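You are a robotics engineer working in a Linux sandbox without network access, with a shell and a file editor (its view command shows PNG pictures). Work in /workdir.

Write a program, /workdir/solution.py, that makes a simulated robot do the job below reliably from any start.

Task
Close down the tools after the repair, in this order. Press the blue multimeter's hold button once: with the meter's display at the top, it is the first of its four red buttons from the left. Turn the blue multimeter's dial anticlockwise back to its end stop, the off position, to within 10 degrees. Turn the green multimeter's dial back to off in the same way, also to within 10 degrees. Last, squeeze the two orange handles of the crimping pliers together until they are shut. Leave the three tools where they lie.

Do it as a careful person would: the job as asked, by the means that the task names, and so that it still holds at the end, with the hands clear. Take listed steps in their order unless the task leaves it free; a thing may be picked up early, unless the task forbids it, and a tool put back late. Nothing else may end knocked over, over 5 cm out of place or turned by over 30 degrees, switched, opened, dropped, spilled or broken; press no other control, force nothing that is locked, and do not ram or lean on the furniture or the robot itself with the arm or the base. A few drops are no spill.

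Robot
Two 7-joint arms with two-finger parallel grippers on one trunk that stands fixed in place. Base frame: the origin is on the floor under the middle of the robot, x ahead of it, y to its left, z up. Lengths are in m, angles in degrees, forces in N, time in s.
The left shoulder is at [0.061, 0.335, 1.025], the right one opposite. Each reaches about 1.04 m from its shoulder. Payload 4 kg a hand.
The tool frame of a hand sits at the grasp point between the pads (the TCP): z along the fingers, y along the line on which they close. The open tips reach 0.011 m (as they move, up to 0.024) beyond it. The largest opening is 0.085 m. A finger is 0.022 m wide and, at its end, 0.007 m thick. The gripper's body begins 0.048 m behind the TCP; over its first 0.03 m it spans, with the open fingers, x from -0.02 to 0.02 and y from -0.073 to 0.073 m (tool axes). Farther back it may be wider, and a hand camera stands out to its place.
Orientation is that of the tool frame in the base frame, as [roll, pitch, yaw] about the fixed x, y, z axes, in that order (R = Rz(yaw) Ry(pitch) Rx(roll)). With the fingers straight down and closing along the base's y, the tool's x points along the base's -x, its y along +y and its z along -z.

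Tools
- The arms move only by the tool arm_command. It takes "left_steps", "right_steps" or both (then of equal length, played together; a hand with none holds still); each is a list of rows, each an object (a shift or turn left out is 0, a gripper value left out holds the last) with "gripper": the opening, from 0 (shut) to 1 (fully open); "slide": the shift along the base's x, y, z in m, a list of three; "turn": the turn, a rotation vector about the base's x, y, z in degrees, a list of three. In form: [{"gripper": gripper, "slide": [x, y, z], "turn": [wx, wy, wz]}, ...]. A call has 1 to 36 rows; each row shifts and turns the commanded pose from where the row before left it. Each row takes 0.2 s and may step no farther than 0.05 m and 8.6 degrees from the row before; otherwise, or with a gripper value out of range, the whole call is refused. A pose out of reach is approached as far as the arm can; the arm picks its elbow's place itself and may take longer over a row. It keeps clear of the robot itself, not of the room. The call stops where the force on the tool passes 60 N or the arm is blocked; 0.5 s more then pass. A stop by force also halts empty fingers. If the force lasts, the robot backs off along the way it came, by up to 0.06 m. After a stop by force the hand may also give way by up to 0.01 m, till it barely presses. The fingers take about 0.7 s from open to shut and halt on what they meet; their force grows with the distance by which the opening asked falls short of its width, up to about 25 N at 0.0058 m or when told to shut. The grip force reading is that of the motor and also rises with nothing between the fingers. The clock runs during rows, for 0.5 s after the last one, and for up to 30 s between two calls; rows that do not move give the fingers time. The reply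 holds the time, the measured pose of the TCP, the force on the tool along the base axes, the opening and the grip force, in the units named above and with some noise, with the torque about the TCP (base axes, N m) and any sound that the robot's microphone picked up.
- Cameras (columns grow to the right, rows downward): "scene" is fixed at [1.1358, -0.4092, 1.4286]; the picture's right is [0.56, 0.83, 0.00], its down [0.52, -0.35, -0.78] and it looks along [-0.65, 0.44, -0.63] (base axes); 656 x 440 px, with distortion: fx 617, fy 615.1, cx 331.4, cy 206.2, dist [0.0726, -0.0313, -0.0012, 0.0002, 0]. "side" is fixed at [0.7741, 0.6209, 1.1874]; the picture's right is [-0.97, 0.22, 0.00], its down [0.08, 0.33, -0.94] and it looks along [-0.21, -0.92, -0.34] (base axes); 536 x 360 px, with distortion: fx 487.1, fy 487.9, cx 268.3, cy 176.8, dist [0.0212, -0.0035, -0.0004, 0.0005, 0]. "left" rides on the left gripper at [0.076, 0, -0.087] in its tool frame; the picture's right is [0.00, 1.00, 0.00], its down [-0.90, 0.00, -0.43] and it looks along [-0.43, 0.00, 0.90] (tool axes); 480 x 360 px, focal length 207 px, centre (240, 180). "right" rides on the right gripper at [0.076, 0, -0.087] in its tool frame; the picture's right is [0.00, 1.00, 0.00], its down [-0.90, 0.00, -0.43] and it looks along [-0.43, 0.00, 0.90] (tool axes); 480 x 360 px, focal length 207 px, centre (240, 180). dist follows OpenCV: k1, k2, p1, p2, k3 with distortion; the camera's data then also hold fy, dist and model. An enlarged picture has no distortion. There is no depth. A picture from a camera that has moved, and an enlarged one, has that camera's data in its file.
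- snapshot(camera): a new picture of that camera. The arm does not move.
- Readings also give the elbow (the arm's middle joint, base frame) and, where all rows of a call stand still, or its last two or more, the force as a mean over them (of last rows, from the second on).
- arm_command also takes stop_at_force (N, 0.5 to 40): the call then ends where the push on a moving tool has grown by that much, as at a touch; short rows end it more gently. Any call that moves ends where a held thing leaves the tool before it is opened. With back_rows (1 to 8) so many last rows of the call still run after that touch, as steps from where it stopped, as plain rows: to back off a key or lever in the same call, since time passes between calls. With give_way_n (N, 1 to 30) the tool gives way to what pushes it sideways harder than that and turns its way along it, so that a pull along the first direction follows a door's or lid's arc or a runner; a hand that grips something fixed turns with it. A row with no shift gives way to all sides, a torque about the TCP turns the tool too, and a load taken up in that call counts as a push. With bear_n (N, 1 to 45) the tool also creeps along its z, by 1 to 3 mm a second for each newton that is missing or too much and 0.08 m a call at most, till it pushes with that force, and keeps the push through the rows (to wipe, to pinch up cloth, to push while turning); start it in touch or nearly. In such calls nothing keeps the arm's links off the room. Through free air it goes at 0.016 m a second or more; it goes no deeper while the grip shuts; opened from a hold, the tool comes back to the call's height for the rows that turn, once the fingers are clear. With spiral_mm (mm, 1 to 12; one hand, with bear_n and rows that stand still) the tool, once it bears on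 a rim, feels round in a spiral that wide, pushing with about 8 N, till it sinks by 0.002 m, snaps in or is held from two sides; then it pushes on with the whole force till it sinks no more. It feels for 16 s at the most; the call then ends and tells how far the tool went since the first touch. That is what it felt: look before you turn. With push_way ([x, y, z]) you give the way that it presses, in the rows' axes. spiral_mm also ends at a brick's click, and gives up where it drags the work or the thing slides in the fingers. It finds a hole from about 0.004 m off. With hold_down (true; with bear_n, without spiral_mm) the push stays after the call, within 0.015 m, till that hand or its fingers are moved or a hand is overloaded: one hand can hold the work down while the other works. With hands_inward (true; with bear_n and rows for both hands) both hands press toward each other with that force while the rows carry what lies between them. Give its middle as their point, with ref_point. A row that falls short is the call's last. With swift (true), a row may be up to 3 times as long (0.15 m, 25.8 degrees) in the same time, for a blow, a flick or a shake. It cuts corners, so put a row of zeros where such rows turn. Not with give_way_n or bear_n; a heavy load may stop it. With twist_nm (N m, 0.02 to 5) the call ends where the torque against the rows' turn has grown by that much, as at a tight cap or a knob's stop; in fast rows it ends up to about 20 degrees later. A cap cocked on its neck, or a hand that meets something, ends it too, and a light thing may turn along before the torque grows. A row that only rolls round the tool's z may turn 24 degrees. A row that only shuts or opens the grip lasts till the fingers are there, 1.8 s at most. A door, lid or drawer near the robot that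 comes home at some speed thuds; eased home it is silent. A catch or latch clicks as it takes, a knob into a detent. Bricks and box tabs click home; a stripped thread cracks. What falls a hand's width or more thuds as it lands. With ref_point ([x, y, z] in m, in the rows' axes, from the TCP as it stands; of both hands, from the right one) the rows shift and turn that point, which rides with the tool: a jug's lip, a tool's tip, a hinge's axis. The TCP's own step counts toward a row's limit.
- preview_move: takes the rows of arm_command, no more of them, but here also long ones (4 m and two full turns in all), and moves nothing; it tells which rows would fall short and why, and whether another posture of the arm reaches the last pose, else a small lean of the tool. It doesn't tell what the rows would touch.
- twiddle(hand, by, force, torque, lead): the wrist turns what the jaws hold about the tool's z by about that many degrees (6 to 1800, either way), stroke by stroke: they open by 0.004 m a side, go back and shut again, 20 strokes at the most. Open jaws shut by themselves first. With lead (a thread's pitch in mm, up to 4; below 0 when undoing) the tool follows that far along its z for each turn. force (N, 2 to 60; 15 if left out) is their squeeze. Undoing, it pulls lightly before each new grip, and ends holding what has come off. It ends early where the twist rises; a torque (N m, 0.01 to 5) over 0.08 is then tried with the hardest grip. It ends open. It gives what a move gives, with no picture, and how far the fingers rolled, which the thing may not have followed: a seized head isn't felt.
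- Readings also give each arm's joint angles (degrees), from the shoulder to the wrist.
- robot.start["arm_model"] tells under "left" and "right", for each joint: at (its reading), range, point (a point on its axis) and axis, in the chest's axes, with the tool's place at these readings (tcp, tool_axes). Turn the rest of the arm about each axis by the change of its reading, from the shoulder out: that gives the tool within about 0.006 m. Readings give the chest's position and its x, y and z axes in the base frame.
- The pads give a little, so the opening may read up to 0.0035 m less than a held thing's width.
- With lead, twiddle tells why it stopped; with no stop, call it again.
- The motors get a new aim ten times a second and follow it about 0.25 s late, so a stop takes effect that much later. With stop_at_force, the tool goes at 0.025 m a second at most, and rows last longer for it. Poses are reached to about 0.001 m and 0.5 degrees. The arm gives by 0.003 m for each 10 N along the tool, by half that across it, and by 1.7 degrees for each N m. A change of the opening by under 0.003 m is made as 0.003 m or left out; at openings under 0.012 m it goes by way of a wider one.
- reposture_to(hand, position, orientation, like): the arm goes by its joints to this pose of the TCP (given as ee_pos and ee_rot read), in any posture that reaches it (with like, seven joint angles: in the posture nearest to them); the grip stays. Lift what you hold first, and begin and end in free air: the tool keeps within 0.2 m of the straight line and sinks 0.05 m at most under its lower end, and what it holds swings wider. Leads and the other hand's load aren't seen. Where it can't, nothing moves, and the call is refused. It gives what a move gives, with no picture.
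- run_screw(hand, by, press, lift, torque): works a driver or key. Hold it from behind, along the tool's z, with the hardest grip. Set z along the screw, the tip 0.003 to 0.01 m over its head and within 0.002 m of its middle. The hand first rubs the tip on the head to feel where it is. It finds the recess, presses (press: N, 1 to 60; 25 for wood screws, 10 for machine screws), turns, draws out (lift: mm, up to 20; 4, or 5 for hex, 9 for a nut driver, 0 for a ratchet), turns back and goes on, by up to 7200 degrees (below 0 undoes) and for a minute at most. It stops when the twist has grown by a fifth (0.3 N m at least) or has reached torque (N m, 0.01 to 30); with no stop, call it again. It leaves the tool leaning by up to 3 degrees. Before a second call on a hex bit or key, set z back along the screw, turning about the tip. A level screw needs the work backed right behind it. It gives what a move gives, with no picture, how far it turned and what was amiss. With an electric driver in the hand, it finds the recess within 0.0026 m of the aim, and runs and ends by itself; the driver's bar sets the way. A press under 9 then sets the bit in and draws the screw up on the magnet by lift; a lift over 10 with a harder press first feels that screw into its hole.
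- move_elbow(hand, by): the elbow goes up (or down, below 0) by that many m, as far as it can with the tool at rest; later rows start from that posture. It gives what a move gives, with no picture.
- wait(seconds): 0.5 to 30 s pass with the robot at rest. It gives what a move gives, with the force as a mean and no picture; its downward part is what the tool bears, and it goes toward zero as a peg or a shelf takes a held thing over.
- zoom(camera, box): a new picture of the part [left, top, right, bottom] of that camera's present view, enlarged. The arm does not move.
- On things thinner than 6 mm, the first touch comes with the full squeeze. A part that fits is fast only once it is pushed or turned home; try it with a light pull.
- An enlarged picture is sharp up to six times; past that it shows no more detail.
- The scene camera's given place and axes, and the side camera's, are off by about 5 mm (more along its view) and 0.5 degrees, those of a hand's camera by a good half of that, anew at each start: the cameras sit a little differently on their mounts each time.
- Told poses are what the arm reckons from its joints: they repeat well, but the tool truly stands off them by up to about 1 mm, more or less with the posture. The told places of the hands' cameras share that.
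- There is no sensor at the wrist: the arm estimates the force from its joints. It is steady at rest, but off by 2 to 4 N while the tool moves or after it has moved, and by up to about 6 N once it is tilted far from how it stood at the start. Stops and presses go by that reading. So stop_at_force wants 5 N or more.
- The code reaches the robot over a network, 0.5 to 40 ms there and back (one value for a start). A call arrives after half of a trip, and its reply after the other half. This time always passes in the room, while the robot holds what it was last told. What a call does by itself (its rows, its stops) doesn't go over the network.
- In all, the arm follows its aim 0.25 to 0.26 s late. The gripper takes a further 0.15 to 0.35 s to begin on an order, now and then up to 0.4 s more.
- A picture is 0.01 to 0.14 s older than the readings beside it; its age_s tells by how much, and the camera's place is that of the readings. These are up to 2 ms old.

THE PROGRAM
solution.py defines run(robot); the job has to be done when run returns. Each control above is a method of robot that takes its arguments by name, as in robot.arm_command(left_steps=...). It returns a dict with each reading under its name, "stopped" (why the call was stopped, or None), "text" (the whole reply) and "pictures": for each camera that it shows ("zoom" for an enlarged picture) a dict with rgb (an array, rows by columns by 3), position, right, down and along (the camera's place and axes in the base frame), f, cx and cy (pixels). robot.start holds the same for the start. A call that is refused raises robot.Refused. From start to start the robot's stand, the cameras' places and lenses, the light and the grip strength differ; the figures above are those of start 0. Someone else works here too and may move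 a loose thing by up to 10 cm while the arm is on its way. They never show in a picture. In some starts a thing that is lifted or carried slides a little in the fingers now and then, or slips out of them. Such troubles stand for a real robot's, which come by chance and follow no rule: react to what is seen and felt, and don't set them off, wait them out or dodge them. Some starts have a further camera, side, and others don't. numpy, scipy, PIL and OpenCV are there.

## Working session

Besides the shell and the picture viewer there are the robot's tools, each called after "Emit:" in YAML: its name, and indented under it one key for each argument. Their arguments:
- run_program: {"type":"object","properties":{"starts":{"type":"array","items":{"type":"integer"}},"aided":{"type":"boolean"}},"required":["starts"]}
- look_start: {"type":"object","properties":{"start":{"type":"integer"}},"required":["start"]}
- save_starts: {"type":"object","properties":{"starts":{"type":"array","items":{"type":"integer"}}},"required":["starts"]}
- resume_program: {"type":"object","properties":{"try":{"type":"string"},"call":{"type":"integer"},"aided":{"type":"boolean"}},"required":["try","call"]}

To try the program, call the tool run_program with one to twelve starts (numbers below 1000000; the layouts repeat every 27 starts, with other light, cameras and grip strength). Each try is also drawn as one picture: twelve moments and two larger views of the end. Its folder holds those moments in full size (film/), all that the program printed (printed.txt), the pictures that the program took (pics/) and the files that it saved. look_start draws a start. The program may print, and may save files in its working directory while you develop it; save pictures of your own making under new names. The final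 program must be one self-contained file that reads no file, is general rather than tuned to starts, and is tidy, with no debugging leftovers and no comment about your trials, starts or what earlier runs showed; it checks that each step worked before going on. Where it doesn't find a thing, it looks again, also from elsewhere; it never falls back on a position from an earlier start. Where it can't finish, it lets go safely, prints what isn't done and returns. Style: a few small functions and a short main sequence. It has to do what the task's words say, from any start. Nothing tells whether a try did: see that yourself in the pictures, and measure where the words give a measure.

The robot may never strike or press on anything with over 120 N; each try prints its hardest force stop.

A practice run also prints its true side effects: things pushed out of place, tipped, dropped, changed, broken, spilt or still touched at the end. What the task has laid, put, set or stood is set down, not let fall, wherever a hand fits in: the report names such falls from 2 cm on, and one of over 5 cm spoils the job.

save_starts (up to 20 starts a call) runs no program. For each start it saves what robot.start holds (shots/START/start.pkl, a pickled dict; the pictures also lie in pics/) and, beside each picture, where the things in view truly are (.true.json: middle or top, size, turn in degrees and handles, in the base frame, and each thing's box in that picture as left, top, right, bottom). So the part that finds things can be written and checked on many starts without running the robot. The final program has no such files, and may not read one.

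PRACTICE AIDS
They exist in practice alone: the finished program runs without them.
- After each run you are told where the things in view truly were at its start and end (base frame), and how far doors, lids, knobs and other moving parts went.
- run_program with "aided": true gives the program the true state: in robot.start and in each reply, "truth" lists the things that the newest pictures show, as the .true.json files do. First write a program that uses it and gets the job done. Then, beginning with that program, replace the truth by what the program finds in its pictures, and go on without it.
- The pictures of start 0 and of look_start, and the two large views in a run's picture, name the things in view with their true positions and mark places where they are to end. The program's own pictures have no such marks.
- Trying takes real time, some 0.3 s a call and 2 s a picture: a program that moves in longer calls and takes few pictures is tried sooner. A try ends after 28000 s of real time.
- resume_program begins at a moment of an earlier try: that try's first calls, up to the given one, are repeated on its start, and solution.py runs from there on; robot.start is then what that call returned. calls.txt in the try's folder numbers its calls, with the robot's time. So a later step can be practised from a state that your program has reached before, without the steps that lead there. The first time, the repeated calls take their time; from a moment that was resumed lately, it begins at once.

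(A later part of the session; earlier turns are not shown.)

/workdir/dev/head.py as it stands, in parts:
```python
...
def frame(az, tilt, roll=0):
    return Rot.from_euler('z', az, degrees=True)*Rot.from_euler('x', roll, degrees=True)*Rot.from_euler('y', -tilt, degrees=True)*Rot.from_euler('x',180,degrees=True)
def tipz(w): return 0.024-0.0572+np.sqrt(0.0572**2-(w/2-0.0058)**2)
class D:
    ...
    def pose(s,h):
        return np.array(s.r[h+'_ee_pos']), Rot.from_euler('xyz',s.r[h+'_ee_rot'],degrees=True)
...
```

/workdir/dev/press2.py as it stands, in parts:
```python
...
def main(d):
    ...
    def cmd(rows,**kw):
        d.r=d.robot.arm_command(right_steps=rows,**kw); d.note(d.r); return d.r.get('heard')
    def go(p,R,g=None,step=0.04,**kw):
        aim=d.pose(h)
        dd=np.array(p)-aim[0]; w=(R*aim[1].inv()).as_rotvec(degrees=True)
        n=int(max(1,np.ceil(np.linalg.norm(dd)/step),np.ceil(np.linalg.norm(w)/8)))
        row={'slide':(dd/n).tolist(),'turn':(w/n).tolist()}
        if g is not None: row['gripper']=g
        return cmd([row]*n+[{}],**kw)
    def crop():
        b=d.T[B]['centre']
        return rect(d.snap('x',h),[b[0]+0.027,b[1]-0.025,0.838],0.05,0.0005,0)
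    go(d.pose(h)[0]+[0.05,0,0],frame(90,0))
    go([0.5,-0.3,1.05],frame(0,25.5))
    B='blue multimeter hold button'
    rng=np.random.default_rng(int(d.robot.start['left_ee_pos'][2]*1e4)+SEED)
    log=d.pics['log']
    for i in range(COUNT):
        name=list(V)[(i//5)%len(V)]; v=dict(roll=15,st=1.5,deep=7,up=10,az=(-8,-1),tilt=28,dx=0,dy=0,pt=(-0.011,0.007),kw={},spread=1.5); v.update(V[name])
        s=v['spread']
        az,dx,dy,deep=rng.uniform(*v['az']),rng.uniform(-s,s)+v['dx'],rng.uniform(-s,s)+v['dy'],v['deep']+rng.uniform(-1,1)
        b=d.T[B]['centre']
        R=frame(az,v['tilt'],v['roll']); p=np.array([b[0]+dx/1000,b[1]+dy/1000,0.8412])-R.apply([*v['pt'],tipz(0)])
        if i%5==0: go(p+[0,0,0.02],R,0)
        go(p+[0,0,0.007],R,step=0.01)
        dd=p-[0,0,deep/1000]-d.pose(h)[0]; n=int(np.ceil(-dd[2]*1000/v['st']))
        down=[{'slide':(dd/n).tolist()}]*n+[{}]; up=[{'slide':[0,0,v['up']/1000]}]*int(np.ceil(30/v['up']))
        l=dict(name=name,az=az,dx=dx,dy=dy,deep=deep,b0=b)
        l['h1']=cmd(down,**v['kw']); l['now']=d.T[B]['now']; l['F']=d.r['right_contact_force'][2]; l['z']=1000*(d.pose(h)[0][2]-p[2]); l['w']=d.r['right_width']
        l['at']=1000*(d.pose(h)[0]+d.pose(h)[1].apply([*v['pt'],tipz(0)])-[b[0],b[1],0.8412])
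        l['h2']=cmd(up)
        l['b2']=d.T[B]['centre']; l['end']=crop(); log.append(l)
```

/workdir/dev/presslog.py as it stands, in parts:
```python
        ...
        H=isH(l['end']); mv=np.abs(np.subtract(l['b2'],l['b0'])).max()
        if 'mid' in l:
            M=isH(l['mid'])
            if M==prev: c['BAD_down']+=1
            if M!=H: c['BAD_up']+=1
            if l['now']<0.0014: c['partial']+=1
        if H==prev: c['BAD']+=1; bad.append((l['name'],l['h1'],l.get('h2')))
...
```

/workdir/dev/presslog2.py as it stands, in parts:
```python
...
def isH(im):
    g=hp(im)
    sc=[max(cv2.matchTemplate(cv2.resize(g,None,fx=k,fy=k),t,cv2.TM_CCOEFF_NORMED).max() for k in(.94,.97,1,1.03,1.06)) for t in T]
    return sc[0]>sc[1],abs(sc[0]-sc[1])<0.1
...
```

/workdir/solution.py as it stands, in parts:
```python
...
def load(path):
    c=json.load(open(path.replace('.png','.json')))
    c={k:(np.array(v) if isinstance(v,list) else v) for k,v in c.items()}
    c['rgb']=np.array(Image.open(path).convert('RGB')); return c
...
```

```bash
cd /workdir; python3 dev/presslog2.py runs/018_*
```

```text
_start3 0 final [-0.2 -1.8 -2.8] az -3 deep 7.3 6.6 0.0015 click None
_start3 51 final [-0.7  1.  -2.8] az -5 deep 7.4 7.9 0.0015 click None
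_start3 112 pointy [-0.7  0.9 -3. ] az -19 deep 6.6 6.5 0.0015 click None
_start3 169 pointystop [ 1.6  0.8 -3.4] az -18 deep 6.7 8.3 0.0015 click None
_start3 273 slow [ 0.6  1.  -2.7] az -8 deep 6.1 7.2 0.0015 click None
_start3 307 nostop [-0.1 -1.  -2.8] az -7 deep 6.9 8.9 0.0015 click None
_start3 329 final [ 1. -1. -3.] az -4 deep 7.9 9.4 0.0015 click None
_start5 98 slow [ 0.8 -0.6 -4. ] az -5 deep 6.4 3.8 0.0015 click None
_start5 104 final [ 0.3 -1.7 -4.1] az -2 deep 7.6 1.3 0.0015 click None
_start5 110 pointy [-0.9 -1.2 -4.9] az -17 deep 6.2 3.1 0.0015 click None
_start5 115 pointystop [ 0.3  0.5 -4.9] az -13 deep 6.9 4.1 0.0015 click None
_start5 140 pointystop [-0.3  0.8 -4.9] az -14 deep 7.3 4.0 0.0015 click None
_start5 153 final [-0.6 -0.1 -4.5] az -4 deep 7.9 4.5 0.0015 click None
_start5 248 slow [ 1.8 -0.6 -4.2] az -6 deep 6.8 4.6 0.0015 click None
_start6 5 nostop [ 0.7  1.2 -2.6] az -7 deep 6.4 5.1 0.0015 click None
_start6 38 pointy [ 0.8 -0.6 -3.2] az -19 deep 7.5 4.8 0.0015 click None
_start6 77 final [ 1.2  0.8 -2.4] az -7 deep 6.1 3.3 0.0015 click None
_start6 81 nostop [-0.1 -0.3 -2.6] az -8 deep 7.0 4.9 0.0015 click None
_start6 156 nostop [ 0.6 -1.  -2.6] az -8 deep 6.6 7.1 0.0015 click None
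_start6 170 slow [ 1.6  0.5 -2.7] az -6 deep 7.1 8.0 0.0015 click None
_start6 218 pointystop [ 2.6  0.6 -3.1] az -15 deep 6.2 3.9 0.0015 click None
_start8 27 final [ 0.5 -0.9 -3.3] az -4 deep 6.1 3.9 0.0015 click None
_start8 59 nostop [ 0.3  1.1 -3.3] az -8 deep 6.0 4.3 0.0015 click None
_start8 82 nostop [-0.5  1.8 -3.2] az -4 deep 6.3 2.8 0.0015 click None
_start8 88 pointy [ 1.2 -0.5 -3.9] az -20 deep 6.7 4.5 0.0015 click None
_start8 193 pointystop [-0.9 -0.9 -3.8] az -15 deep 6.3 5.0 0.0015 click None
_start8 351 final [ 1.9  0.3 -3.3] az -4 deep 7.0 4.7 0.0015 click None
_start8 355 nostop [-0.1 -0.6 -3.4] az -6 deep 6.8 4.0 0.0015 click None
final {'n': 400, 'BAD': 11, 'h1 click, click': 1} [-3.1  4.7]
nostop {'n': 400, 'BAD': 12, 'h1 click, click': 1} [-3.1  5. ]
pointy {'n': 400, 'BAD': 9, 'partial': 7} [-3.8  4.3]
pointystop {'n': 400, 'BAD': 6, 'partial': 5, 'h1 click, click': 1} [-3.8  4.3]
slow {'n': 400, 'BAD': 6} [-3.1  5.3]
```

```bash
cd /workdir && cat > dev/t5.py <<'E'
import sys,collections,glob
sys.argv=sys.argv[:1]
exec(open('/workdir/dev/presslog2.py').read())
A=[]
for run in sorted(glob.glob('runs/014_*')+glob.glob('runs/018_*')):
    P=pickle.load(open(run+'/pics.pkl','rb')); prev=False
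    for i,l in enumerate(P['log']):
        H,un=isH(l['end']); l.pop('end'); l.pop('mid',0); l.update(bad=H==prev,prev=prev,run=run[5:],i=i); prev=H; A.append(l)
pickle.dump(A,open('dev/A.pkl','wb'))
C=collections.Counter((l['run'][:3],l['name'],l['bad'],str(l['h1']).count('click'),str(l.get('h2')).count('click')) for l in A if l['name']!='ajar')
for k in sorted(C): print(k,C[k])
for r in sorted({l['run'] for l in A}):
    for n in('corner','base','nostop'):
        L=[l for l in A if l['run']==r and l['name']==n]
        if L: print(r,n,np.median([(l['z'],l['F']) for l in L],0).round(1))
    print([l['i'] for l in A if l['run']==r and l['bad'] and r[:3]=='018'])
print(collections.Counter(l['prev'] for l in A if l['bad'] and l['run'][:3]=='018'))
for k in('dx','dy','deep','F'): print(k,[np.percentile([l[k] for l in A if l['run'][:3]=='018' and l['bad']==b],[10,50,90]).round(1) for b in(0,1)])
E
python3 dev/t5.py; tail -22 runs/013_start2/solution.py | cut -c1-220;  tail -12 runs/012_start3/solution.py | cut -c1-220
```

```text
('014', 'base', np.False_, 1, 0) 143
('014', 'base', np.True_, 1, 0) 1
('014', 'corner', np.False_, 1, 0) 144
('014', 'cornerfast', np.False_, 1, 0) 142
('014', 'cornerfast', np.False_, 2, 0) 2
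('014', 'fast', np.False_, 1, 0) 116
('014', 'fast', np.False_, 2, 0) 6
('014', 'fast', np.False_, 2, 1) 1
('014', 'fast', np.True_, 2, 0) 21
('014', 'fastnohold', np.False_, 1, 0) 125
('014', 'fastnohold', np.False_, 2, 0) 5
('014', 'fastnohold', np.True_, 1, 0) 3
('014', 'fastnohold', np.True_, 2, 0) 10
('014', 'fastnohold', np.True_, 3, 0) 1
('014', 'shallow', np.False_, 0, 0) 1
('014', 'shallow', np.False_, 1, 0) 141
('014', 'shallow', np.True_, 0, 0) 1
('014', 'shallow', np.True_, 1, 0) 1
('018', 'final', np.False_, 1, 0) 388
('018', 'final', np.False_, 2, 0) 1
('018', 'final', np.True_, 1, 0) 11
('018', 'nostop', np.False_, 1, 0) 387
('018', 'nostop', np.False_, 2, 0) 1
('018', 'nostop', np.True_, 1, 0) 12
('018', 'pointy', np.False_, 1, 0) 391
('018', 'pointy', np.True_, 1, 0) 9
('018', 'pointystop', np.False_, 1, 0) 393
('018', 'pointystop', np.False_, 2, 0) 1
('018', 'pointystop', np.True_, 1, 0) 6
('018', 'slow', np.False_, 1, 0) 394
('018', 'slow', np.True_, 1, 0) 6
014_start2 corner [-3.   3.5]
014_start2 base [-1.8  5.2]
[]
014_start3 corner [-2.7  7.2]
014_start3 base [-1.4  8.4]
[]
014_start5 corner [-4.3  3.2]
014_start5 base [-3.1  4.5]
[]
018_start3 nostop [-2.8  7.3]
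[0, 51, 112, 169, 273, 307, 329, 353, 385, 404]
018_start5 nostop [-4.3  3.5]
[98, 104, 110, 115, 140, 153, 248, 327, 458, 464]
018_start6 nostop [-2.6  5.1]
[5, 38, 77, 81, 156, 170, 218, 260, 298, 331, 410, 418]
018_start8 nostop [-3.4  4.7]
[27, 59, 82, 88, 193, 351, 355, 383, 409, 414, 430, 499]
Counter({False: 26, np.True_: 18})
dx [array([-1.2,  0. ,  1.2]), array([-0.9,  0.1,  1.3])]
dy [array([-1.2,  0. ,  1.2]), array([-1.3,  0.2,  1.2])]
deep [array([6.2, 7. , 7.8]), array([6.1, 6.8, 7.7])]
F [array([3.1, 4.7, 7.6]), array([2.9, 4.6, 7.7])]
        row={'slide':(dd/n).tolist(),'turn':(w/n).tolist()}
        if g is not None: row['gripper']=g
        d.r=d.robot.arm_command(right_steps=[row]*n+[{}]*2,**kw); d.note(d.r)
        pp,RR=d.pose(h)
        return np.round((pp-p)*1000,1).tolist(),d.r['right_contact_force'],d.r['right_width'],d.r.get('heard'),d.r['stopped']
    go(d.pose(h)[0]+[0.05,0,0],frame(90,0))
    go([0.5,-0.3,1.05],frame(0,25.5))
    B='blue multimeter hold button'; N='blue multimeter dial'
    rng=np.random.default_rng(int(d.robot.start['left_ee_pos'][2]*1e4))
    log=d.pics['log']=[]
    for i in range(90):
        az,tilt,dx,dy,deep=rng.choice([0,0,10,20,30]),rng.uniform(31,36),rng.uniform(-2,2),rng.uniform(-0.5,4.5),rng.uniform(5,9)
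        up=rng.choice([3,5,10,20]); st=rng.choice([1,2])
        b=d.T[B]['centre']
        R=frame(az,tilt); p=np.array([b[0]+dx/1000,b[1]+dy/1000,0.8412])-R.apply([-0.011,0,tipz(0)])
        go(p+[0,0,0.02],R,0)
        go(p+[0,0,0.008],R,step=0.01)
        e=go(p+[0,0,-deep/1000],R,step=0.001*st)
        now=d.T[B]['now']; b1=d.T[B]['centre']; li=d.T.get('blue multimeter light button',{}).get('now')
        d.r=r=d.robot.arm_command(right_steps=[{'slide':[0,0,up/1000]}]*int(np.ceil(30/up))); d.note(r)
        log.append(dict(az=az,tilt=tilt,dx=dx,dy=dy,deep=deep,up=up,st=st,e=e,now=now,li=li,b0=b,b1=b1,b2=d.T[B]['centre'],upheard=r.get('heard')))
        d.snap(f'p{i}',h)
    R=frame(0,32); p=np.array([0.8428,-0.041,0.838])-R.apply([-0.011,0,tipz(0)])
    print('   up',go(p+[0,0,0.03],R,0,step=0.01),d.T[B],d.T[N]['pivot'])
    d.snap('p0',h)
    for az,tilt,dx,dy,f in((20,26,0,2,None),(0,32,0,2,8),(0,32,0,2,6)):
        R=frame(az,tilt); p=np.array([0.8428+dx/1000,-0.045+dy/1000,0.838])-R.apply([-0.011,0,tipz(0)])
        go(p+[0,0,0.03],R,0); go(p+[0,0,0.01],R,0,step=0.01); go(p+[0,0,0.01],R,0)
        e=go(p+[0,0,-0.012 if f else -0.006],R,step=0.001,**({'stop_at_force':f} if f else {}))
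        print('   up',go(p+[0,0,0.03],R,0,step=0.01),d.T[N]['pivot'])
    c=np.array([0.8,-0.07,0.839]); az0=-10; R=frame(az0,25); fw=np.array([np.cos(np.radians(az0)),np.sin(np.radians(az0)),0])
    p=c-R.apply([-0.011,0,tipz(0.04)])-fw*0.002
    print(go(p+[0,0,0.04],R,0.05/0.085),d.T[N]['pivot']); print(go(p+[0,0,0.04],R),d.T[N]['pivot']); print(go(p,R,step=0.004),d.T[N]['pivot'])
    d.zoomat('p1','side',c,5);d.zoomat('p2','scene',c,5)
```

```bash
cd /workdir && cat > dev/t6.py <<'E'
import pickle,numpy as np
A=pickle.load(open('dev/A.pkl','rb'))
T=[];N=[]
for r in sorted({l['run'] for l in A if l['run'][:3]=='018'}):
    calls=[l.split() for l in open(f'runs/{r}/calls.txt') if l[0].isdigit()]
    snaps=[i for i,c in enumerate(calls) if c[3]=='snapshot']
    L=[l for l in A if l['run']==r]
    for l,i in zip(L,snaps):
        l['t']=float(calls[i-2][1]); l['dur']=round(l['t']-float(calls[i-3][1]),1)
        sp=3 if l['name']=='slow' else 7.5
        l['tc']=l['t']-0.45-(l['deep']-3.5)/sp
    print(r,[(round(l['tc'],1),l['dur']) for l in L if l['bad']])
    T+=[l['tc'] for l in L if l['bad']]
T=np.array(T); f=np.linspace(0.01,3,600000)
R=np.array([abs(np.exp(2j*np.pi*np.outer(ff,T)).mean(1)) for ff in np.array_split(f,100)]).ravel()
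for i in np.argsort(-R)[:5]: print(1/f[i],R[i])
E
python3 dev/t6.py; nproc
```

```text
018_start3 [(12.4, 2.7), (304.0, 2.7), (652.4, 2.8), (978.1, 2.7), (1589.9, 5.3), (1784.1, 2.7), (1914.2, 2.7), (2054.5, 2.7), (2236.8, 2.6), (2351.4, 2.7)]
018_start5 [(575.9, 5.1), (610.0, 2.7), (643.7, 2.8), (669.9, 2.5), (812.6, 2.8), (894.0, 2.8), (1443.2, 5.5), (1900.6, 2.6), (2667.2, 2.7), (2700.5, 2.7)]
018_start6 [(37.8, 2.5), (221.4, 2.7), (449.9, 2.5), (470.3, 2.5), (898.9, 2.5), (975.1, 5.8), (1249.1, 2.5), (1492.6, 2.7), (1712.7, 5.5), (1904.3, 2.5), (2353.9, 2.5), (2394.1, 2.7)]
018_start8 [(166.8, 2.7), (346.7, 2.5), (482.5, 2.6), (513.3, 2.7), (1122.4, 2.7), (2051.4, 2.7), (2072.4, 2.7), (2231.3, 2.5), (2381.1, 2.7), (2407.4, 2.5), (2506.5, 2.7), (2909.2, 5.7)]
0.6157466529161999 0.47120086276128487
0.6157485423257838 0.47119176446324573
0.6157447635182113 0.47094718499099325
0.6157504317469629 0.47091915682981345
0.6157428741318177 0.4704316428911096
2
```

```bash
cd /workdir && python3 - <<'E'
s=open('dev/press2.py').read()
s=s.replace("kw={},spread=1.5)","kw={},spread=1.5,trail=1,mid=False,one=False,g=0,old=False)")
s=s.replace("[*v['pt'],tipz(0)]","[v['pt'][0],v['pt'][1]+v['g']/2,tipz(v['g'])]")
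s=s.replace("if i%5==0: go(p+[0,0,0.02],R,0)","if i%5==0: go(p+[0,0,0.03],R,v['g']/0.085); cmd([{}]*4)\n        if v['old']: go(p+[0,0,0.02],R,0)")
s=s.replace("go(p+[0,0,0.007],R,step=0.01)","go(p+[0,0,0.008 if v['old'] else 0.007],R,step=0.01)")
s=s.replace("down=[{'slide':(dd/n).tolist()}]*n+[{}];","down=[{'slide':(dd/n*([0,0,1] if v['old'] else 1)).tolist()}]*n+[{}]*v['trail'];")
s=s.replace("l['h1']=cmd(down,**v['kw'])","l['h1']=cmd(down+up*v['one'],**v['kw'])")
s=s.replace("        l['h2']=cmd(up)","        if v['mid']: l['mid']=crop()\n        l['h2']=None if v['one'] else cmd(up)")
open('dev/press2.py','w').write(s)
s=open('dev/presslog2.py').read()
s=s.replace("        if un:","        if 'mid' in l:\n            M=isH(l['mid'])[0]\n            if M==prev: c['BAD_down']+=1\n            if M!=H: c['BAD_up']+=1\n        if un:").replace("if k<8","if k<0")
open('dev/presslog2.py','w').write(s)
E
(cat dev/head.py dev/u.py dev/press2.py; cat <<'E'
COUNT=455; SEED=1
V={'old':dict(old=True,trail=0,mid=True,tilt=33,az=(0,10)),'newmid':dict(mid=True),'notrail':dict(trail=0),'fast':dict(st=8,trail=0),'one':dict(st=4,trail=0,one=True,deep=8),'dwell':dict(trail=8),'open':dict(g=0.02,roll=20)}
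E
) > solution.py
```

```text
(no output)
```

Emit:
run_program:
  starts: [0,2,3,9,11,12]
  aided: true

```text
start 0: the program ran to its end; ended at 2445 s after 2134 calls; force stops 0; side effects: none; picture: runs/019_start0/film.png
truly, at the start (base frame, m): blue multimeter hold button middle [0.843, -0.045, 0.84], slid to -0.0 (shut 0.0, open 0.002); blue multimeter dial middle [0.8, -0.07, 0.843], turned to 90.0 degrees (shut 0.0, open 180.0); green multimeter dial middle [0.82, 0.11, 0.843], turned to 135.0 degrees (shut 0.0, open 180.0); crimping pliers handle middle [0.726, -0.238, 0.808], turned to 24.0 degrees (shut 0.0, open 28.0); black bench probe middle [0.715, 0.039, 0.83], turned -138.0 degrees; black lead plug middle [0.751, 0.11, 0.842], turned -90.0 degrees; red lead plug middle [0.751, 0.088, 0.842], turned -90.0 degrees; crimping pliers middle [0.783, -0.252, 0.808], turned -90.0 degrees; red bench probe middle [0.775, 0.051, 0.806], turned 175.0 degrees; black bench lead middle [0.806, 0.155, 0.831]
truly, at the end (base frame, m): blue multimeter hold button middle [0.845, -0.045, 0.84], slid to -0.0 (shut 0.0, open 0.002); blue multimeter dial middle [0.801, -0.07, 0.843], turned to 90.0 degrees (shut 0.0, open 180.0); green multimeter dial middle [0.82, 0.11, 0.843], turned to 135.0 degrees (shut 0.0, open 180.0); crimping pliers handle middle [0.726, -0.238, 0.808], turned to 24.0 degrees (shut 0.0, open 28.0); blue multimeter light button middle [0.845, -0.061, 0.84], slid to -0.0 (shut 0.0, open 0.002); blue multimeter max button middle [0.845, -0.078, 0.84], slid to -0.0 (shut 0.0, open 0.002); blue multimeter rel button middle [0.845, -0.095, 0.84], slid to -0.0 (shut 0.0, open 0.002); blue multimeter middle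 [0.818, -0.07, 0.819], turned -90.0 degrees; red bench lead middle [0.862, 0.03, 0.81]; green multimeter rel button middle [0.863, 0.085, 0.84], slid to -0.0 (shut 0.0, open 0.002); red bench probe middle [0.775, 0.051, 0.806], turned 175.0 degrees; green multimeter max button middle [0.863, 0.101, 0.84], slid to -0.0 (shut 0.0, open 0.002); red lead plug middle [0.751, 0.088, 0.842], turned -90.0 degrees; black bench probe middle [0.715, 0.039, 0.83], turned -138.0 degrees; green multimeter middle [0.837, 0.11, 0.819], turned -90.0 degrees; green multimeter light button middle [0.863, 0.118, 0.84], slid to -0.0 (shut 0.0, open 0.002)
truly, parts that move: blue multimeter hold button slides from 0 (shut) to 2 (open) mm: -0 at the start, -0 to 1.5 on the way, -0 at the end; blue multimeter dial turns from 0 (shut) to 180 (open) degrees: 90 at the start, 90 to 90 on the way, 90 at the end; green multimeter dial turns from 0 (shut) to 180 (open) degrees: 135 at the start, 135 to 135 on the way, 135 at the end; crimping pliers handle turns from 0 (shut) to 28 (open) degrees: 24 at the start, 24 to 24 on the way, 24 at the end; blue multimeter rel button slides from 0 (shut) to 2 (open) mm: -0 at the start, -0 to -0 on the way, -0 at the end; blue multimeter max button slides from 0 (shut) to 2 (open) mm: -0 at the start, -0 to -0 on the way, -0 at the end; blue multimeter light button slides from 0 (shut) to 2 (open) mm: -0 at the start, -0 to -0 on the way, -0 at the end; green multimeter rel button slides from 0 (shut) to 2 (open) mm: -0 at the start, -0 to -0 on the way, -0 at the end

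start 2: the program ran to its end; ended at 2411 s after 2134 calls; force stops 0; side effects: none; picture: runs/019_start2/film.png
truly, at the start (base frame, m): blue multimeter hold button middle [0.843, 0.005, 0.84], slid to -0.0 (shut 0.0, open 0.002); blue multimeter dial middle [0.8, -0.02, 0.843], turned to 90.0 degrees (shut 0.0, open 180.0); green multimeter dial middle [0.82, 0.16, 0.843], turned to 135.0 degrees (shut 0.0, open 180.0); crimping pliers handle middle [0.726, -0.188, 0.808], turned to 24.0 degrees (shut 0.0, open 28.0); black bench probe middle [0.715, 0.089, 0.83], turned -138.0 degrees; red lead plug middle [0.751, 0.138, 0.842], turned -90.0 degrees; black lead plug middle [0.751, 0.16, 0.842], turned -90.0 degrees; red bench probe middle [0.775, 0.101, 0.806], turned 175.0 degrees
truly, at the end (base frame, m): blue multimeter hold button middle [0.847, 0.007, 0.84], slid to -0.0 (shut 0.0, open 0.002); blue multimeter dial middle [0.804, -0.019, 0.843], turned to 90.0 degrees (shut 0.0, open 180.0); green multimeter dial middle [0.82, 0.16, 0.843], turned to 135.0 degrees (shut 0.0, open 180.0); crimping pliers handle middle [0.726, -0.188, 0.808], turned to 24.0 degrees (shut 0.0, open 28.0); blue multimeter light button middle [0.847, -0.01, 0.84], slid to -0.0 (shut 0.0, open 0.002); blue multimeter max button middle [0.847, -0.027, 0.84], slid to -0.0 (shut 0.0, open 0.002); blue multimeter rel button middle [0.847, -0.044, 0.84], slid to -0.0 (shut 0.0, open 0.002); blue multimeter middle [0.821, -0.019, 0.819], turned -90.0 degrees; red bench lead middle [0.863, 0.081, 0.81]; green multimeter rel button middle [0.863, 0.135, 0.84], slid to -0.0 (shut 0.0, open 0.002); red bench probe middle [0.775, 0.101, 0.806], turned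 176.0 degrees; green multimeter max button middle [0.863, 0.151, 0.84], slid to -0.0 (shut 0.0, open 0.002); red lead plug middle [0.751, 0.138, 0.842], turned -90.0 degrees; black bench probe middle [0.715, 0.089, 0.83], turned -138.0 degrees; green multimeter middle [0.837, 0.16, 0.819], turned -90.0 degrees; green multimeter light button middle [0.863, 0.168, 0.84], slid to -0.0 (shut 0.0, open 0.002)
truly, parts that move: blue multimeter hold button slides from 0 (shut) to 2 (open) mm: -0 at the start, -0 to 1.5 on the way, -0 at the end; blue multimeter dial turns from 0 (shut) to 180 (open) degrees: 90 at the start, 90 to 90 on the way, 90 at the end; green multimeter dial turns from 0 (shut) to 180 (open) degrees: 135 at the start, 135 to 135 on the way, 135 at the end; crimping pliers handle turns from 0 (shut) to 28 (open) degrees: 24 at the start, 24 to 24 on the way, 24 at the end; blue multimeter light button slides from 0 (shut) to 2 (open) mm: -0 at the start, -0 to -0 on the way, -0 at the end; blue multimeter max button slides from 0 (shut) to 2 (open) mm: -0 at the start, -0 to -0 on the way, -0 at the end; blue multimeter rel button slides from 0 (shut) to 2 (open) mm: -0 at the start, -0 to -0 on the way, -0 at the end; green multimeter rel button slides from 0 (shut) to 2 (open) mm: -0 at the start, -0 to -0 on the way, -0 at the end

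start 3: the program ran to its end; ended at 2420 s after 2134 calls; force stops 0; side effects: none; picture: runs/019_start3/film.png
truly, at the start (base frame, m): blue multimeter hold button middle [0.843, -0.045, 0.84], slid to -0.0 (shut 0.0, open 0.002); blue multimeter dial middle [0.8, -0.07, 0.843], turned to 90.0 degrees (shut 0.0, open 180.0); green multimeter dial middle [0.82, 0.11, 0.843], turned to 135.0 degrees (shut 0.0, open 180.0); crimping pliers handle middle [0.726, -0.238, 0.808], turned to 24.0 degrees (shut 0.0, open 28.0); black bench probe middle [0.715, 0.039, 0.83], turned -138.0 degrees; black lead plug middle [0.751, 0.11, 0.842], turned -90.0 degrees; red lead plug middle [0.751, 0.088, 0.842], turned -90.0 degrees; black bench lead middle [0.806, 0.155, 0.831]; red bench probe middle [0.775, 0.051, 0.806], turned 175.0 degrees
truly, at the end (base frame, m): blue multimeter hold button middle [0.848, -0.043, 0.84], slid to -0.0 (shut 0.0, open 0.002); blue multimeter dial middle [0.804, -0.068, 0.843], turned to 90.0 degrees (shut 0.0, open 180.0); green multimeter dial middle [0.82, 0.11, 0.843], turned to 135.0 degrees (shut 0.0, open 180.0); crimping pliers handle middle [0.726, -0.238, 0.808], turned to 24.0 degrees (shut 0.0, open 28.0); blue multimeter light button middle [0.848, -0.06, 0.84], slid to -0.0 (shut 0.0, open 0.002); blue multimeter max button middle [0.848, -0.077, 0.84], slid to -0.0 (shut 0.0, open 0.002); blue multimeter rel button middle [0.847, -0.094, 0.84], slid to -0.0 (shut 0.0, open 0.002); blue multimeter middle [0.821, -0.068, 0.819], turned -90.0 degrees; red bench lead middle [0.863, 0.031, 0.81]; green multimeter rel button middle [0.863, 0.085, 0.84], slid to -0.0 (shut 0.0, open 0.002); red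 bench probe middle [0.775, 0.051, 0.806], turned 176.0 degrees; green multimeter max button middle [0.863, 0.101, 0.84], slid to -0.0 (shut 0.0, open 0.002); red lead plug middle [0.751, 0.088, 0.842], turned -90.0 degrees; black bench probe middle [0.715, 0.039, 0.83], turned -138.0 degrees; green multimeter light button middle [0.863, 0.118, 0.84], slid to -0.0 (shut 0.0, open 0.002); green multimeter middle [0.837, 0.11, 0.819], turned -90.0 degrees
truly, parts that move: blue multimeter hold button slides from 0 (shut) to 2 (open) mm: -0 at the start, -0 to 1.5 on the way, -0 at the end; blue multimeter dial turns from 0 (shut) to 180 (open) degrees: 90 at the start, 90 to 90 on the way, 90 at the end; green multimeter dial turns from 0 (shut) to 180 (open) degrees: 135 at the start, 135 to 135 on the way, 135 at the end; crimping pliers handle turns from 0 (shut) to 28 (open) degrees: 24 at the start, 24 to 24 on the way, 24 at the end; blue multimeter light button slides from 0 (shut) to 2 (open) mm: -0 at the start, -0 to -0 on the way, -0 at the end; blue multimeter max button slides from 0 (shut) to 2 (open) mm: -0 at the start, -0 to -0 on the way, -0 at the end; blue multimeter rel button slides from 0 (shut) to 2 (open) mm: -0 at the start, -0 to -0 on the way, -0 at the end; green multimeter rel button slides from 0 (shut) to 2 (open) mm: -0 at the start, -0 to -0 on the way, -0 at the end

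start 9: the program ran to its end; ended at 2406 s after 2134 calls; force stops 0; side effects: none; picture: runs/019_start9/film.png
truly, at the start (base frame, m): blue multimeter hold button middle [0.843, -0.045, 0.84], slid to -0.0 (shut 0.0, open 0.002); blue multimeter dial middle [0.8, -0.07, 0.843], turned to 90.0 degrees (shut 0.0, open 180.0); green multimeter dial middle [0.82, 0.11, 0.843], turned to 135.0 degrees (shut 0.0, open 180.0); crimping pliers handle middle [0.726, -0.238, 0.808], turned to 24.0 degrees (shut 0.0, open 28.0); black bench probe middle [0.715, 0.039, 0.83], turned -138.0 degrees; black lead plug middle [0.751, 0.11, 0.842], turned -90.0 degrees; red lead plug middle [0.751, 0.088, 0.842], turned -90.0 degrees; black bench lead middle [0.806, 0.155, 0.831]; red bench probe middle [0.775, 0.051, 0.806], turned 175.0 degrees
truly, at the end (base frame, m): blue multimeter hold button middle [0.845, -0.046, 0.84], slid to -0.0 (shut 0.0, open 0.002); blue multimeter dial middle [0.802, -0.071, 0.843], turned to 90.0 degrees (shut 0.0, open 180.0); green multimeter dial middle [0.82, 0.11, 0.843], turned to 135.0 degrees (shut 0.0, open 180.0); crimping pliers handle middle [0.726, -0.238, 0.808], turned to 24.0 degrees (shut 0.0, open 28.0); blue multimeter light button middle [0.845, -0.062, 0.84], slid to -0.0 (shut 0.0, open 0.002); blue multimeter max button middle [0.845, -0.079, 0.84], slid to -0.0 (shut 0.0, open 0.002); blue multimeter rel button middle [0.845, -0.096, 0.84], slid to -0.0 (shut 0.0, open 0.002); blue multimeter middle [0.819, -0.071, 0.819], turned -89.0 degrees; red bench lead middle [0.863, 0.031, 0.81]; green multimeter rel button middle [0.863, 0.085, 0.84], slid to -0.0 (shut 0.0, open 0.002);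 red bench probe middle [0.776, 0.05, 0.806], turned 177.0 degrees; green multimeter max button middle [0.863, 0.102, 0.84], slid to -0.0 (shut 0.0, open 0.002); red lead plug middle [0.751, 0.088, 0.842], turned -90.0 degrees; black bench probe middle [0.715, 0.039, 0.83], turned -138.0 degrees; green multimeter middle [0.837, 0.11, 0.819], turned -90.0 degrees; green multimeter light button middle [0.863, 0.118, 0.84], slid to -0.0 (shut 0.0, open 0.002)
truly, parts that move: blue multimeter hold button slides from 0 (shut) to 2 (open) mm: -0 at the start, -0 to 1.5 on the way, -0 at the end; blue multimeter dial turns from 0 (shut) to 180 (open) degrees: 90 at the start, 90 to 90 on the way, 90 at the end; green multimeter dial turns from 0 (shut) to 180 (open) degrees: 135 at the start, 135 to 135 on the way, 135 at the end; crimping pliers handle turns from 0 (shut) to 28 (open) degrees: 24 at the start, 24 to 24 on the way, 24 at the end; blue multimeter light button slides from 0 (shut) to 2 (open) mm: -0 at the start, -0 to -0 on the way, -0 at the end; blue multimeter max button slides from 0 (shut) to 2 (open) mm: -0 at the start, -0 to -0 on the way, -0 at the end; blue multimeter rel button slides from 0 (shut) to 2 (open) mm: -0 at the start, -0 to -0 on the way, -0 at the end; green multimeter rel button slides from 0 (shut) to 2 (open) mm: -0 at the start, -0 to -0 on the way, -0 at the end

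start 11: the program ran to its end; ended at 2371 s after 2134 calls; force stops 0; side effects: none; picture: runs/019_start11/film.png
truly, at the start (base frame, m): blue multimeter hold button middle [0.843, 0.005, 0.84], slid to -0.0 (shut 0.0, open 0.002); blue multimeter dial middle [0.8, -0.02, 0.843], turned to 90.0 degrees (shut 0.0, open 180.0); green multimeter dial middle [0.82, 0.16, 0.843], turned to 135.0 degrees (shut 0.0, open 180.0); crimping pliers handle middle [0.726, -0.188, 0.808], turned to 24.0 degrees (shut 0.0, open 28.0); crimping pliers middle [0.783, -0.202, 0.808], turned -90.0 degrees; black bench probe middle [0.715, 0.089, 0.83], turned -138.0 degrees; black lead plug middle [0.751, 0.16, 0.842], turned -90.0 degrees; red lead plug middle [0.751, 0.138, 0.842], turned -90.0 degrees
truly, at the end (base frame, m): blue multimeter hold button middle [0.847, 0.007, 0.84], slid to -0.0 (shut 0.0, open 0.002); blue multimeter dial middle [0.804, -0.018, 0.843], turned to 90.0 degrees (shut 0.0, open 180.0); green multimeter dial middle [0.82, 0.16, 0.843], turned to 135.0 degrees (shut 0.0, open 180.0); crimping pliers handle middle [0.726, -0.188, 0.808], turned to 24.0 degrees (shut 0.0, open 28.0); blue multimeter light button middle [0.847, -0.01, 0.84], slid to -0.0 (shut 0.0, open 0.002); blue multimeter max button middle [0.847, -0.027, 0.84], slid to -0.0 (shut 0.0, open 0.002); blue multimeter rel button middle [0.847, -0.044, 0.84], slid to -0.0 (shut 0.0, open 0.002); blue multimeter middle [0.821, -0.018, 0.819], turned -90.0 degrees; red bench lead middle [0.863, 0.081, 0.81]; green multimeter rel button middle [0.863, 0.135, 0.84], slid to -0.0 (shut 0.0, open 0.002); red bench probe middle [0.775, 0.101, 0.806], turned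 176.0 degrees; green multimeter max button middle [0.863, 0.151, 0.84], slid to -0.0 (shut 0.0, open 0.002); red lead plug middle [0.751, 0.138, 0.842], turned -90.0 degrees; black bench probe middle [0.715, 0.089, 0.83], turned -138.0 degrees; green multimeter light button middle [0.863, 0.168, 0.84], slid to -0.0 (shut 0.0, open 0.002); green multimeter middle [0.837, 0.16, 0.819], turned -90.0 degrees
truly, parts that move: blue multimeter hold button slides from 0 (shut) to 2 (open) mm: -0 at the start, -0 to 1.5 on the way, -0 at the end; blue multimeter dial turns from 0 (shut) to 180 (open) degrees: 90 at the start, 90 to 90 on the way, 90 at the end; green multimeter dial turns from 0 (shut) to 180 (open) degrees: 135 at the start, 135 to 135 on the way, 135 at the end; crimping pliers handle turns from 0 (shut) to 28 (open) degrees: 24 at the start, 24 to 24 on the way, 24 at the end; blue multimeter rel button slides from 0 (shut) to 2 (open) mm: -0 at the start, -0 to -0 on the way, -0 at the end; blue multimeter max button slides from 0 (shut) to 2 (open) mm: -0 at the start, -0 to -0 on the way, -0 at the end; blue multimeter light button slides from 0 (shut) to 2 (open) mm: -0 at the start, -0 to -0 on the way, -0 at the end; green multimeter rel button slides from 0 (shut) to 2 (open) mm: -0 at the start, -0 to -0 on the way, -0 at the end

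start 12: the program ran to its end; ended at 2413 s after 2134 calls; force stops 0; side effects: none; picture: runs/019_start12/film.png
truly, at the start (base frame, m): blue multimeter hold button middle [0.843, -0.045, 0.84], slid to -0.0 (shut 0.0, open 0.002); blue multimeter dial middle [0.8, -0.07, 0.843], turned to 90.0 degrees (shut 0.0, open 180.0); green multimeter dial middle [0.82, 0.11, 0.843], turned to 135.0 degrees (shut 0.0, open 180.0); crimping pliers handle middle [0.726, -0.238, 0.808], turned to 24.0 degrees (shut 0.0, open 28.0); black bench probe middle [0.715, 0.039, 0.83], turned -138.0 degrees; red lead plug middle [0.751, 0.088, 0.842], turned -90.0 degrees; black lead plug middle [0.751, 0.11, 0.842], turned -90.0 degrees
truly, at the end (base frame, m): blue multimeter hold button middle [0.846, -0.044, 0.84], slid to -0.0 (shut 0.0, open 0.002); blue multimeter dial middle [0.803, -0.069, 0.843], turned to 90.0 degrees (shut 0.0, open 180.0); green multimeter dial middle [0.82, 0.11, 0.843], turned to 135.0 degrees (shut 0.0, open 180.0); crimping pliers handle middle [0.726, -0.238, 0.808], turned to 24.0 degrees (shut 0.0, open 28.0); blue multimeter light button middle [0.846, -0.061, 0.84], slid to -0.0 (shut 0.0, open 0.002); blue multimeter max button middle [0.846, -0.077, 0.84], slid to -0.0 (shut 0.0, open 0.002); blue multimeter rel button middle [0.846, -0.094, 0.84], slid to -0.0 (shut 0.0, open 0.002); blue multimeter middle [0.82, -0.069, 0.819], turned -90.0 degrees; red bench lead middle [0.863, 0.031, 0.81]; green multimeter rel button middle [0.863, 0.085, 0.84], slid to -0.0 (shut 0.0, open 0.002); red bench probe middle [0.775, 0.051, 0.806], turned 176.0 degrees; green multimeter max button middle [0.863, 0.101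, 0.84], slid to -0.0 (shut 0.0, open 0.002); red lead plug middle [0.751, 0.088, 0.842], turned -90.0 degrees; black bench probe middle [0.715, 0.039, 0.83], turned -138.0 degrees; green multimeter middle [0.837, 0.11, 0.819], turned -90.0 degrees; green multimeter light button middle [0.863, 0.118, 0.84], slid to -0.0 (shut 0.0, open 0.002)
truly, parts that move: blue multimeter hold button slides from 0 (shut) to 2 (open) mm: -0 at the start, -0 to 1.5 on the way, -0 at the end; blue multimeter dial turns from 0 (shut) to 180 (open) degrees: 90 at the start, 90 to 90 on the way, 90 at the end; green multimeter dial turns from 0 (shut) to 180 (open) degrees: 135 at the start, 135 to 135 on the way, 135 at the end; crimping pliers handle turns from 0 (shut) to 28 (open) degrees: 24 at the start, 24 to 24 on the way, 24 at the end; blue multimeter light button slides from 0 (shut) to 2 (open) mm: -0 at the start, -0 to -0 on the way, -0 at the end; blue multimeter max button slides from 0 (shut) to 2 (open) mm: -0 at the start, -0 to -0 on the way, -0 at the end; blue multimeter rel button slides from 0 (shut) to 2 (open) mm: -0 at the start, -0 to -0 on the way, -0 at the end; green multimeter rel button slides from 0 (shut) to 2 (open) mm: -0 at the start, -0 to -0 on the way, -0 at the end
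```

```bash
cd /workdir; python3 dev/presslog2.py runs/019_*
```

```text
old {'n': 390, 'partial': 3, 'BAD_down': 3, 'BAD': 3} [-3.   4.9]
newmid {'n': 390, 'BAD_down': 15, 'BAD': 15, 'partial': 2, 'h1 click, click': 3} [-2.9  4.9]
notrail {'n': 390, 'BAD': 18, 'partial': 3, 'h1 click, click': 2} [-3.   4.8]
fast {'n': 390, 'partial': 7, 'BAD': 5, 'h1 click, click': 5} [-2.9  4.3]
one {'n': 390, 'partial': 390, 'BAD': 9, 'h1 click, click': 5} [22.2 -0.2]
dwell {'n': 390, 'BAD': 19} [-3.   4.9]
open {'n': 390, 'BAD': 13, 'partial': 1} [-3.   4.9]
```

```bash
cd /workdir && cat > dev/t5.py <<'E'
import sys,collections,glob
sys.argv=sys.argv[:1]
exec(open('/workdir/dev/presslog2.py').read())
A=[]
for run in sorted(glob.glob('runs/018_*')+glob.glob('runs/019_*')):
    P=pickle.load(open(run+'/pics.pkl','rb')); prev=False
    for i,l in enumerate(P['log']):
        H,un=isH(l['end']); l.pop('end'); l.pop('mid',0); l.update(bad=H==prev,prev=prev,run=run[5:],i=i); prev=H; A.append(l)
pickle.dump(A,open('dev/A.pkl','wb'))
E
python3 dev/t5.py; cat > dev/t7.py <<'E'
import pickle,numpy as np,collections
A=pickle.load(open('dev/A.pkl','rb'))
S=[l for l in A if l['name'] in('final','nostop','newmid','notrail','dwell')]
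def by(S,f,name):
    C=collections.defaultdict(list)
    for l in S: C[f(l)].append(l['bad'])
    print(name,' '.join(f"{k}:{sum(v)}/{len(v)}" for k,v in sorted(C.items())))
by(S,lambda l:l['run'],'run'); by(S,lambda l:l['i']%5,'i%5'); by(S,lambda l:int(np.floor(l['az'])),'az')
for k in(0,1): by(S,lambda l:round(l['at'][k]),'at%d'%k)
by(S,lambda l:round(l['deep']*2)/2,'deep'); by(S,lambda l:l['i']//100,'i'); by(S,lambda l:bool(l['prev']),'prev'); by(A,lambda l:str(l['h1']),'h1'); by(A,lambda l:l['now'],'now')
for n in('old','pointy','pointystop','open'): by([l for l in A if l['name']==n],lambda l:int(np.floor(l['az'])),n+' az')
E
python3 dev/t7.py
```

```text
run 018_start3:6/200 018_start5:4/200 018_start6:5/200 018_start8:8/200 019_start0:5/195 019_start11:12/195 019_start12:4/195 019_start2:9/195 019_start3:17/195 019_start9:5/195
i%5 0:12/394 1:22/394 2:11/394 3:13/394 4:17/394
az -8:18/281 -7:7/276 -6:7/301 -5:16/278 -4:8/283 -3:9/264 -2:10/287
at0 -2:1/30 -1:11/462 0:27/654 1:26/617 2:10/206 3:0/1
at1 -2:5/72 -1:24/534 0:22/652 1:20/583 2:4/129
deep 6.0:9/269 6.5:19/474 7.0:17/496 7.5:14/492 8.0:16/239
i 0:19/430 1:10/400 2:17/430 3:20/430 4:9/280
prev False:39/983 True:36/987
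h1 click:117/4712 click, click:9/18
now -0.0:9/390 0.0008:1/1 0.001:0/3 0.0011:0/5 0.0012:0/8 0.0013:0/11 0.0014:0/10 0.0015:116/4302
old az 0:0/35 1:0/38 2:0/36 3:0/44 4:0/41 5:1/44 6:0/41 7:0/27 8:1/45 9:1/39
pointy az -20:3/32 -19:1/47 -18:1/38 -17:2/47 -16:0/31 -15:1/50 -14:0/44 -13:0/28 -12:0/44 -11:1/39
pointystop az -20:0/31 -19:1/41 -18:0/40 -17:1/40 -16:1/43 -15:2/45 -14:1/38 -13:0/42 -12:0/43 -11:0/37
open az -8:1/66 -7:4/46 -6:3/60 -5:2/51 -4:1/57 -3:1/56 -2:1/54
```

```bash
cd /workdir && python3 - <<'E'
s=open('dev/press2.py').read()
s=s[:s.index("    for i in range(COUNT)")]+'''
    b=d.T[B]['centre']; R=frame(-4,28,15); p=np.array([b[0],b[1],0.8412])-R.apply([-0.011,0.007,tipz(0)])
    go(p+[0,0,0.03],R,0); cmd([{}]*4); go(p+[0,0,0.004],R,step=0.01); go(p+[0,0,0.001],R,step=0.001)
    z=1.0
    def step(dz,n=5):
        nonlocal z
        z+=dz; hs=[cmd([{'slide':[0,0,dz/1000]}])]; nows=[d.T[B]['now']]; zs=[d.pose(h)[0][2]]
        for k in range(n): hs.append(cmd([{}])); nows.append(d.T[B]['now']); zs.append(d.pose(h)[0][2])
        log.append(dict(z=z,hs=[x for x in hs if x],nows=nows,zs=1000*(np.array(zs)-p[2]),F=d.r['right_contact_force'][2],end=crop()))
    for k in range(24): step(-0.25)
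    for k in range(24): step(0.25)
    step(-6,0)
    for a in np.arange(1,6,0.4): step(a,0); step(-a,0)
'''
open('dev/press3.py','w').write(s)
E
cat dev/head.py dev/u.py dev/press3.py > solution.py
```

```text
(no output)
```

Emit:
run_program:
  starts: [3]
  aided: true

```text
start 3: the program crashed; ended at 6 s after 2 calls; force stops 0; side effects: none; picture: runs/020_start3/film.png
truly, at the start (base frame, m): blue multimeter hold button middle [0.843, -0.045, 0.84], slid to -0.0 (shut 0.0, open 0.002); blue multimeter dial middle [0.8, -0.07, 0.843], turned to 90.0 degrees (shut 0.0, open 180.0); green multimeter dial middle [0.82, 0.11, 0.843], turned to 135.0 degrees (shut 0.0, open 180.0); crimping pliers handle middle [0.726, -0.238, 0.808], turned to 24.0 degrees (shut 0.0, open 28.0); black bench probe middle [0.715, 0.039, 0.83], turned -138.0 degrees; black lead plug middle [0.751, 0.11, 0.842], turned -90.0 degrees; red lead plug middle [0.751, 0.088, 0.842], turned -90.0 degrees; black bench lead middle [0.806, 0.155, 0.831]; red bench probe middle [0.775, 0.051, 0.806], turned 175.0 degrees
truly, at the end (base frame, m): blue multimeter hold button middle [0.843, -0.045, 0.84], slid to -0.0 (shut 0.0, open 0.002); blue multimeter dial middle [0.8, -0.07, 0.843], turned to 90.0 degrees (shut 0.0, open 180.0); green multimeter dial middle [0.82, 0.11, 0.843], turned to 135.0 degrees (shut 0.0, open 180.0); crimping pliers handle middle [0.726, -0.238, 0.808], turned to 24.0 degrees (shut 0.0, open 28.0); black bench probe middle [0.715, 0.039, 0.83], turned -138.0 degrees; crimping pliers middle [0.783, -0.252, 0.808], turned -90.0 degrees; black lead plug middle [0.751, 0.11, 0.842], turned -90.0 degrees; red lead plug middle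 [0.751, 0.088, 0.842], turned -90.0 degrees; black bench lead middle [0.806, 0.155, 0.831]; red bench probe middle [0.775, 0.051, 0.806], turned 175.0 degrees
truly, parts that move: blue multimeter hold button slides from 0 (shut) to 2 (open) mm: -0 at the start, -0 to -0 on the way, -0 at the end; blue multimeter dial turns from 0 (shut) to 180 (open) degrees: 90 at the start, 90 to 90 on the way, 90 at the end; green multimeter dial turns from 0 (shut) to 180 (open) degrees: 135 at the start, 135 to 135 on the way, 135 at the end; crimping pliers handle turns from 0 (shut) to 28 (open) degrees: 24 at the start, 24 to 24 on the way, 24 at the end
Traceback (most recent call last):
  File "solution.py", line 77, in run
    try: main(d)
         ~~~~^^^
  File "solution.py", line 96, in main
    rng=np.random.default_rng(int(d.robot.start['left_ee_pos'][2]*1e4)+SEED)
                                                                       ^^^^
NameError: name 'SEED' is not defined
```

```bash
cd /workdir && cat > dev/t8.py <<'E'
import sys
run_=sys.argv[1]; sys.argv=sys.argv[:1]
exec(open('/workdir/dev/presslog2.py').read())
for l in pickle.load(open(run_+'/pics.pkl','rb'))['log']:
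    print('%.2f'%l['z'],' '.join(str(round(n*1e4)) for n in l['nows']),'|',' '.join('%.1f'%z for z in l['zs']),'|',l['F'],'H' if isH(l['end'])[0] else '-',*l['hs'])
E
python3 dev/t8.py runs/020_start3
```

```text
(no output)
```

```bash
cd /workdir && echo "SEED=0" >> solution.py
```

```text
(no output)
```

Emit:
run_program:
  starts: [3]
  aided: true

```text
start 3: the program ran to its end; ended at 247 s after 396 calls; force stops 0; side effects: meter hold is still touched; picture: runs/021_start3/film.png
truly, at the start (base frame, m): blue multimeter hold button middle [0.843, -0.045, 0.84], slid to -0.0 (shut 0.0, open 0.002); blue multimeter dial middle [0.8, -0.07, 0.843], turned to 90.0 degrees (shut 0.0, open 180.0); green multimeter dial middle [0.82, 0.11, 0.843], turned to 135.0 degrees (shut 0.0, open 180.0); crimping pliers handle middle [0.726, -0.238, 0.808], turned to 24.0 degrees (shut 0.0, open 28.0); black bench probe middle [0.715, 0.039, 0.83], turned -138.0 degrees; black lead plug middle [0.751, 0.11, 0.842], turned -90.0 degrees; red lead plug middle [0.751, 0.088, 0.842], turned -90.0 degrees; black bench lead middle [0.806, 0.155, 0.831]; red bench probe middle [0.775, 0.051, 0.806], turned 175.0 degrees
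truly, at the end (base frame, m): blue multimeter hold button middle [0.843, -0.045, 0.838], slid to 0.0013 (shut 0.0, open 0.002); blue multimeter dial middle [0.8, -0.07, 0.843], turned to 90.0 degrees (shut 0.0, open 180.0); green multimeter dial middle [0.82, 0.11, 0.843], turned to 135.0 degrees (shut 0.0, open 180.0); crimping pliers handle middle [0.726, -0.238, 0.808], turned to 24.0 degrees (shut 0.0, open 28.0); blue multimeter light button middle [0.843, -0.062, 0.84], slid to -0.0 (shut 0.0, open 0.002); blue multimeter max button middle [0.843, -0.079, 0.84], slid to -0.0 (shut 0.0, open 0.002); blue multimeter rel button middle [0.843, -0.095, 0.84], slid to -0.0 (shut 0.0, open 0.002); blue multimeter middle [0.817, -0.07, 0.819], turned -90.0 degrees; red bench lead middle [0.862, 0.03, 0.81]; red bench probe middle [0.775, 0.051, 0.806], turned 175.0 degrees; green multimeter rel button middle [0.863, 0.085, 0.84], slid to -0.0 (shut 0.0, open 0.002); green multimeter max button middle [0.863, 0.101, 0.84], slid to -0.0 (shut 0.0, open 0.002); black bench probe middle [0.715, 0.039, 0.83], turned -138.0 degrees; blown fuse middle [0.918, -0.163, 0.802], turned -30.0 degrees; red lead plug middle [0.751, 0.088, 0.842], turned -90.0 degrees; green multimeter middle [0.837, 0.11, 0.819], turned -90.0 degrees
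truly, parts that move: blue multimeter hold button slides from 0 (shut) to 2 (open) mm: -0 at the start, -0 to 1.5 on the way, 1.3 at the end; blue multimeter dial turns from 0 (shut) to 180 (open) degrees: 90 at the start, 90 to 90 on the way, 90 at the end; green multimeter dial turns from 0 (shut) to 180 (open) degrees: 135 at the start, 135 to 135 on the way, 135 at the end; crimping pliers handle turns from 0 (shut) to 28 (open) degrees: 24 at the start, 24 to 24 on the way, 24 at the end; blue multimeter light button slides from 0 (shut) to 2 (open) mm: -0 at the start, -0 to -0 on the way, -0 at the end; blue multimeter max button slides from 0 (shut) to 2 (open) mm: -0 at the start, -0 to -0 on the way, -0 at the end; blue multimeter rel button slides from 0 (shut) to 2 (open) mm: -0 at the start, -0 to -0 on the way, -0 at the end; green multimeter rel button slides from 0 (shut) to 2 (open) mm: -0 at the start, -0 to -0 on the way, -0 at the end
```

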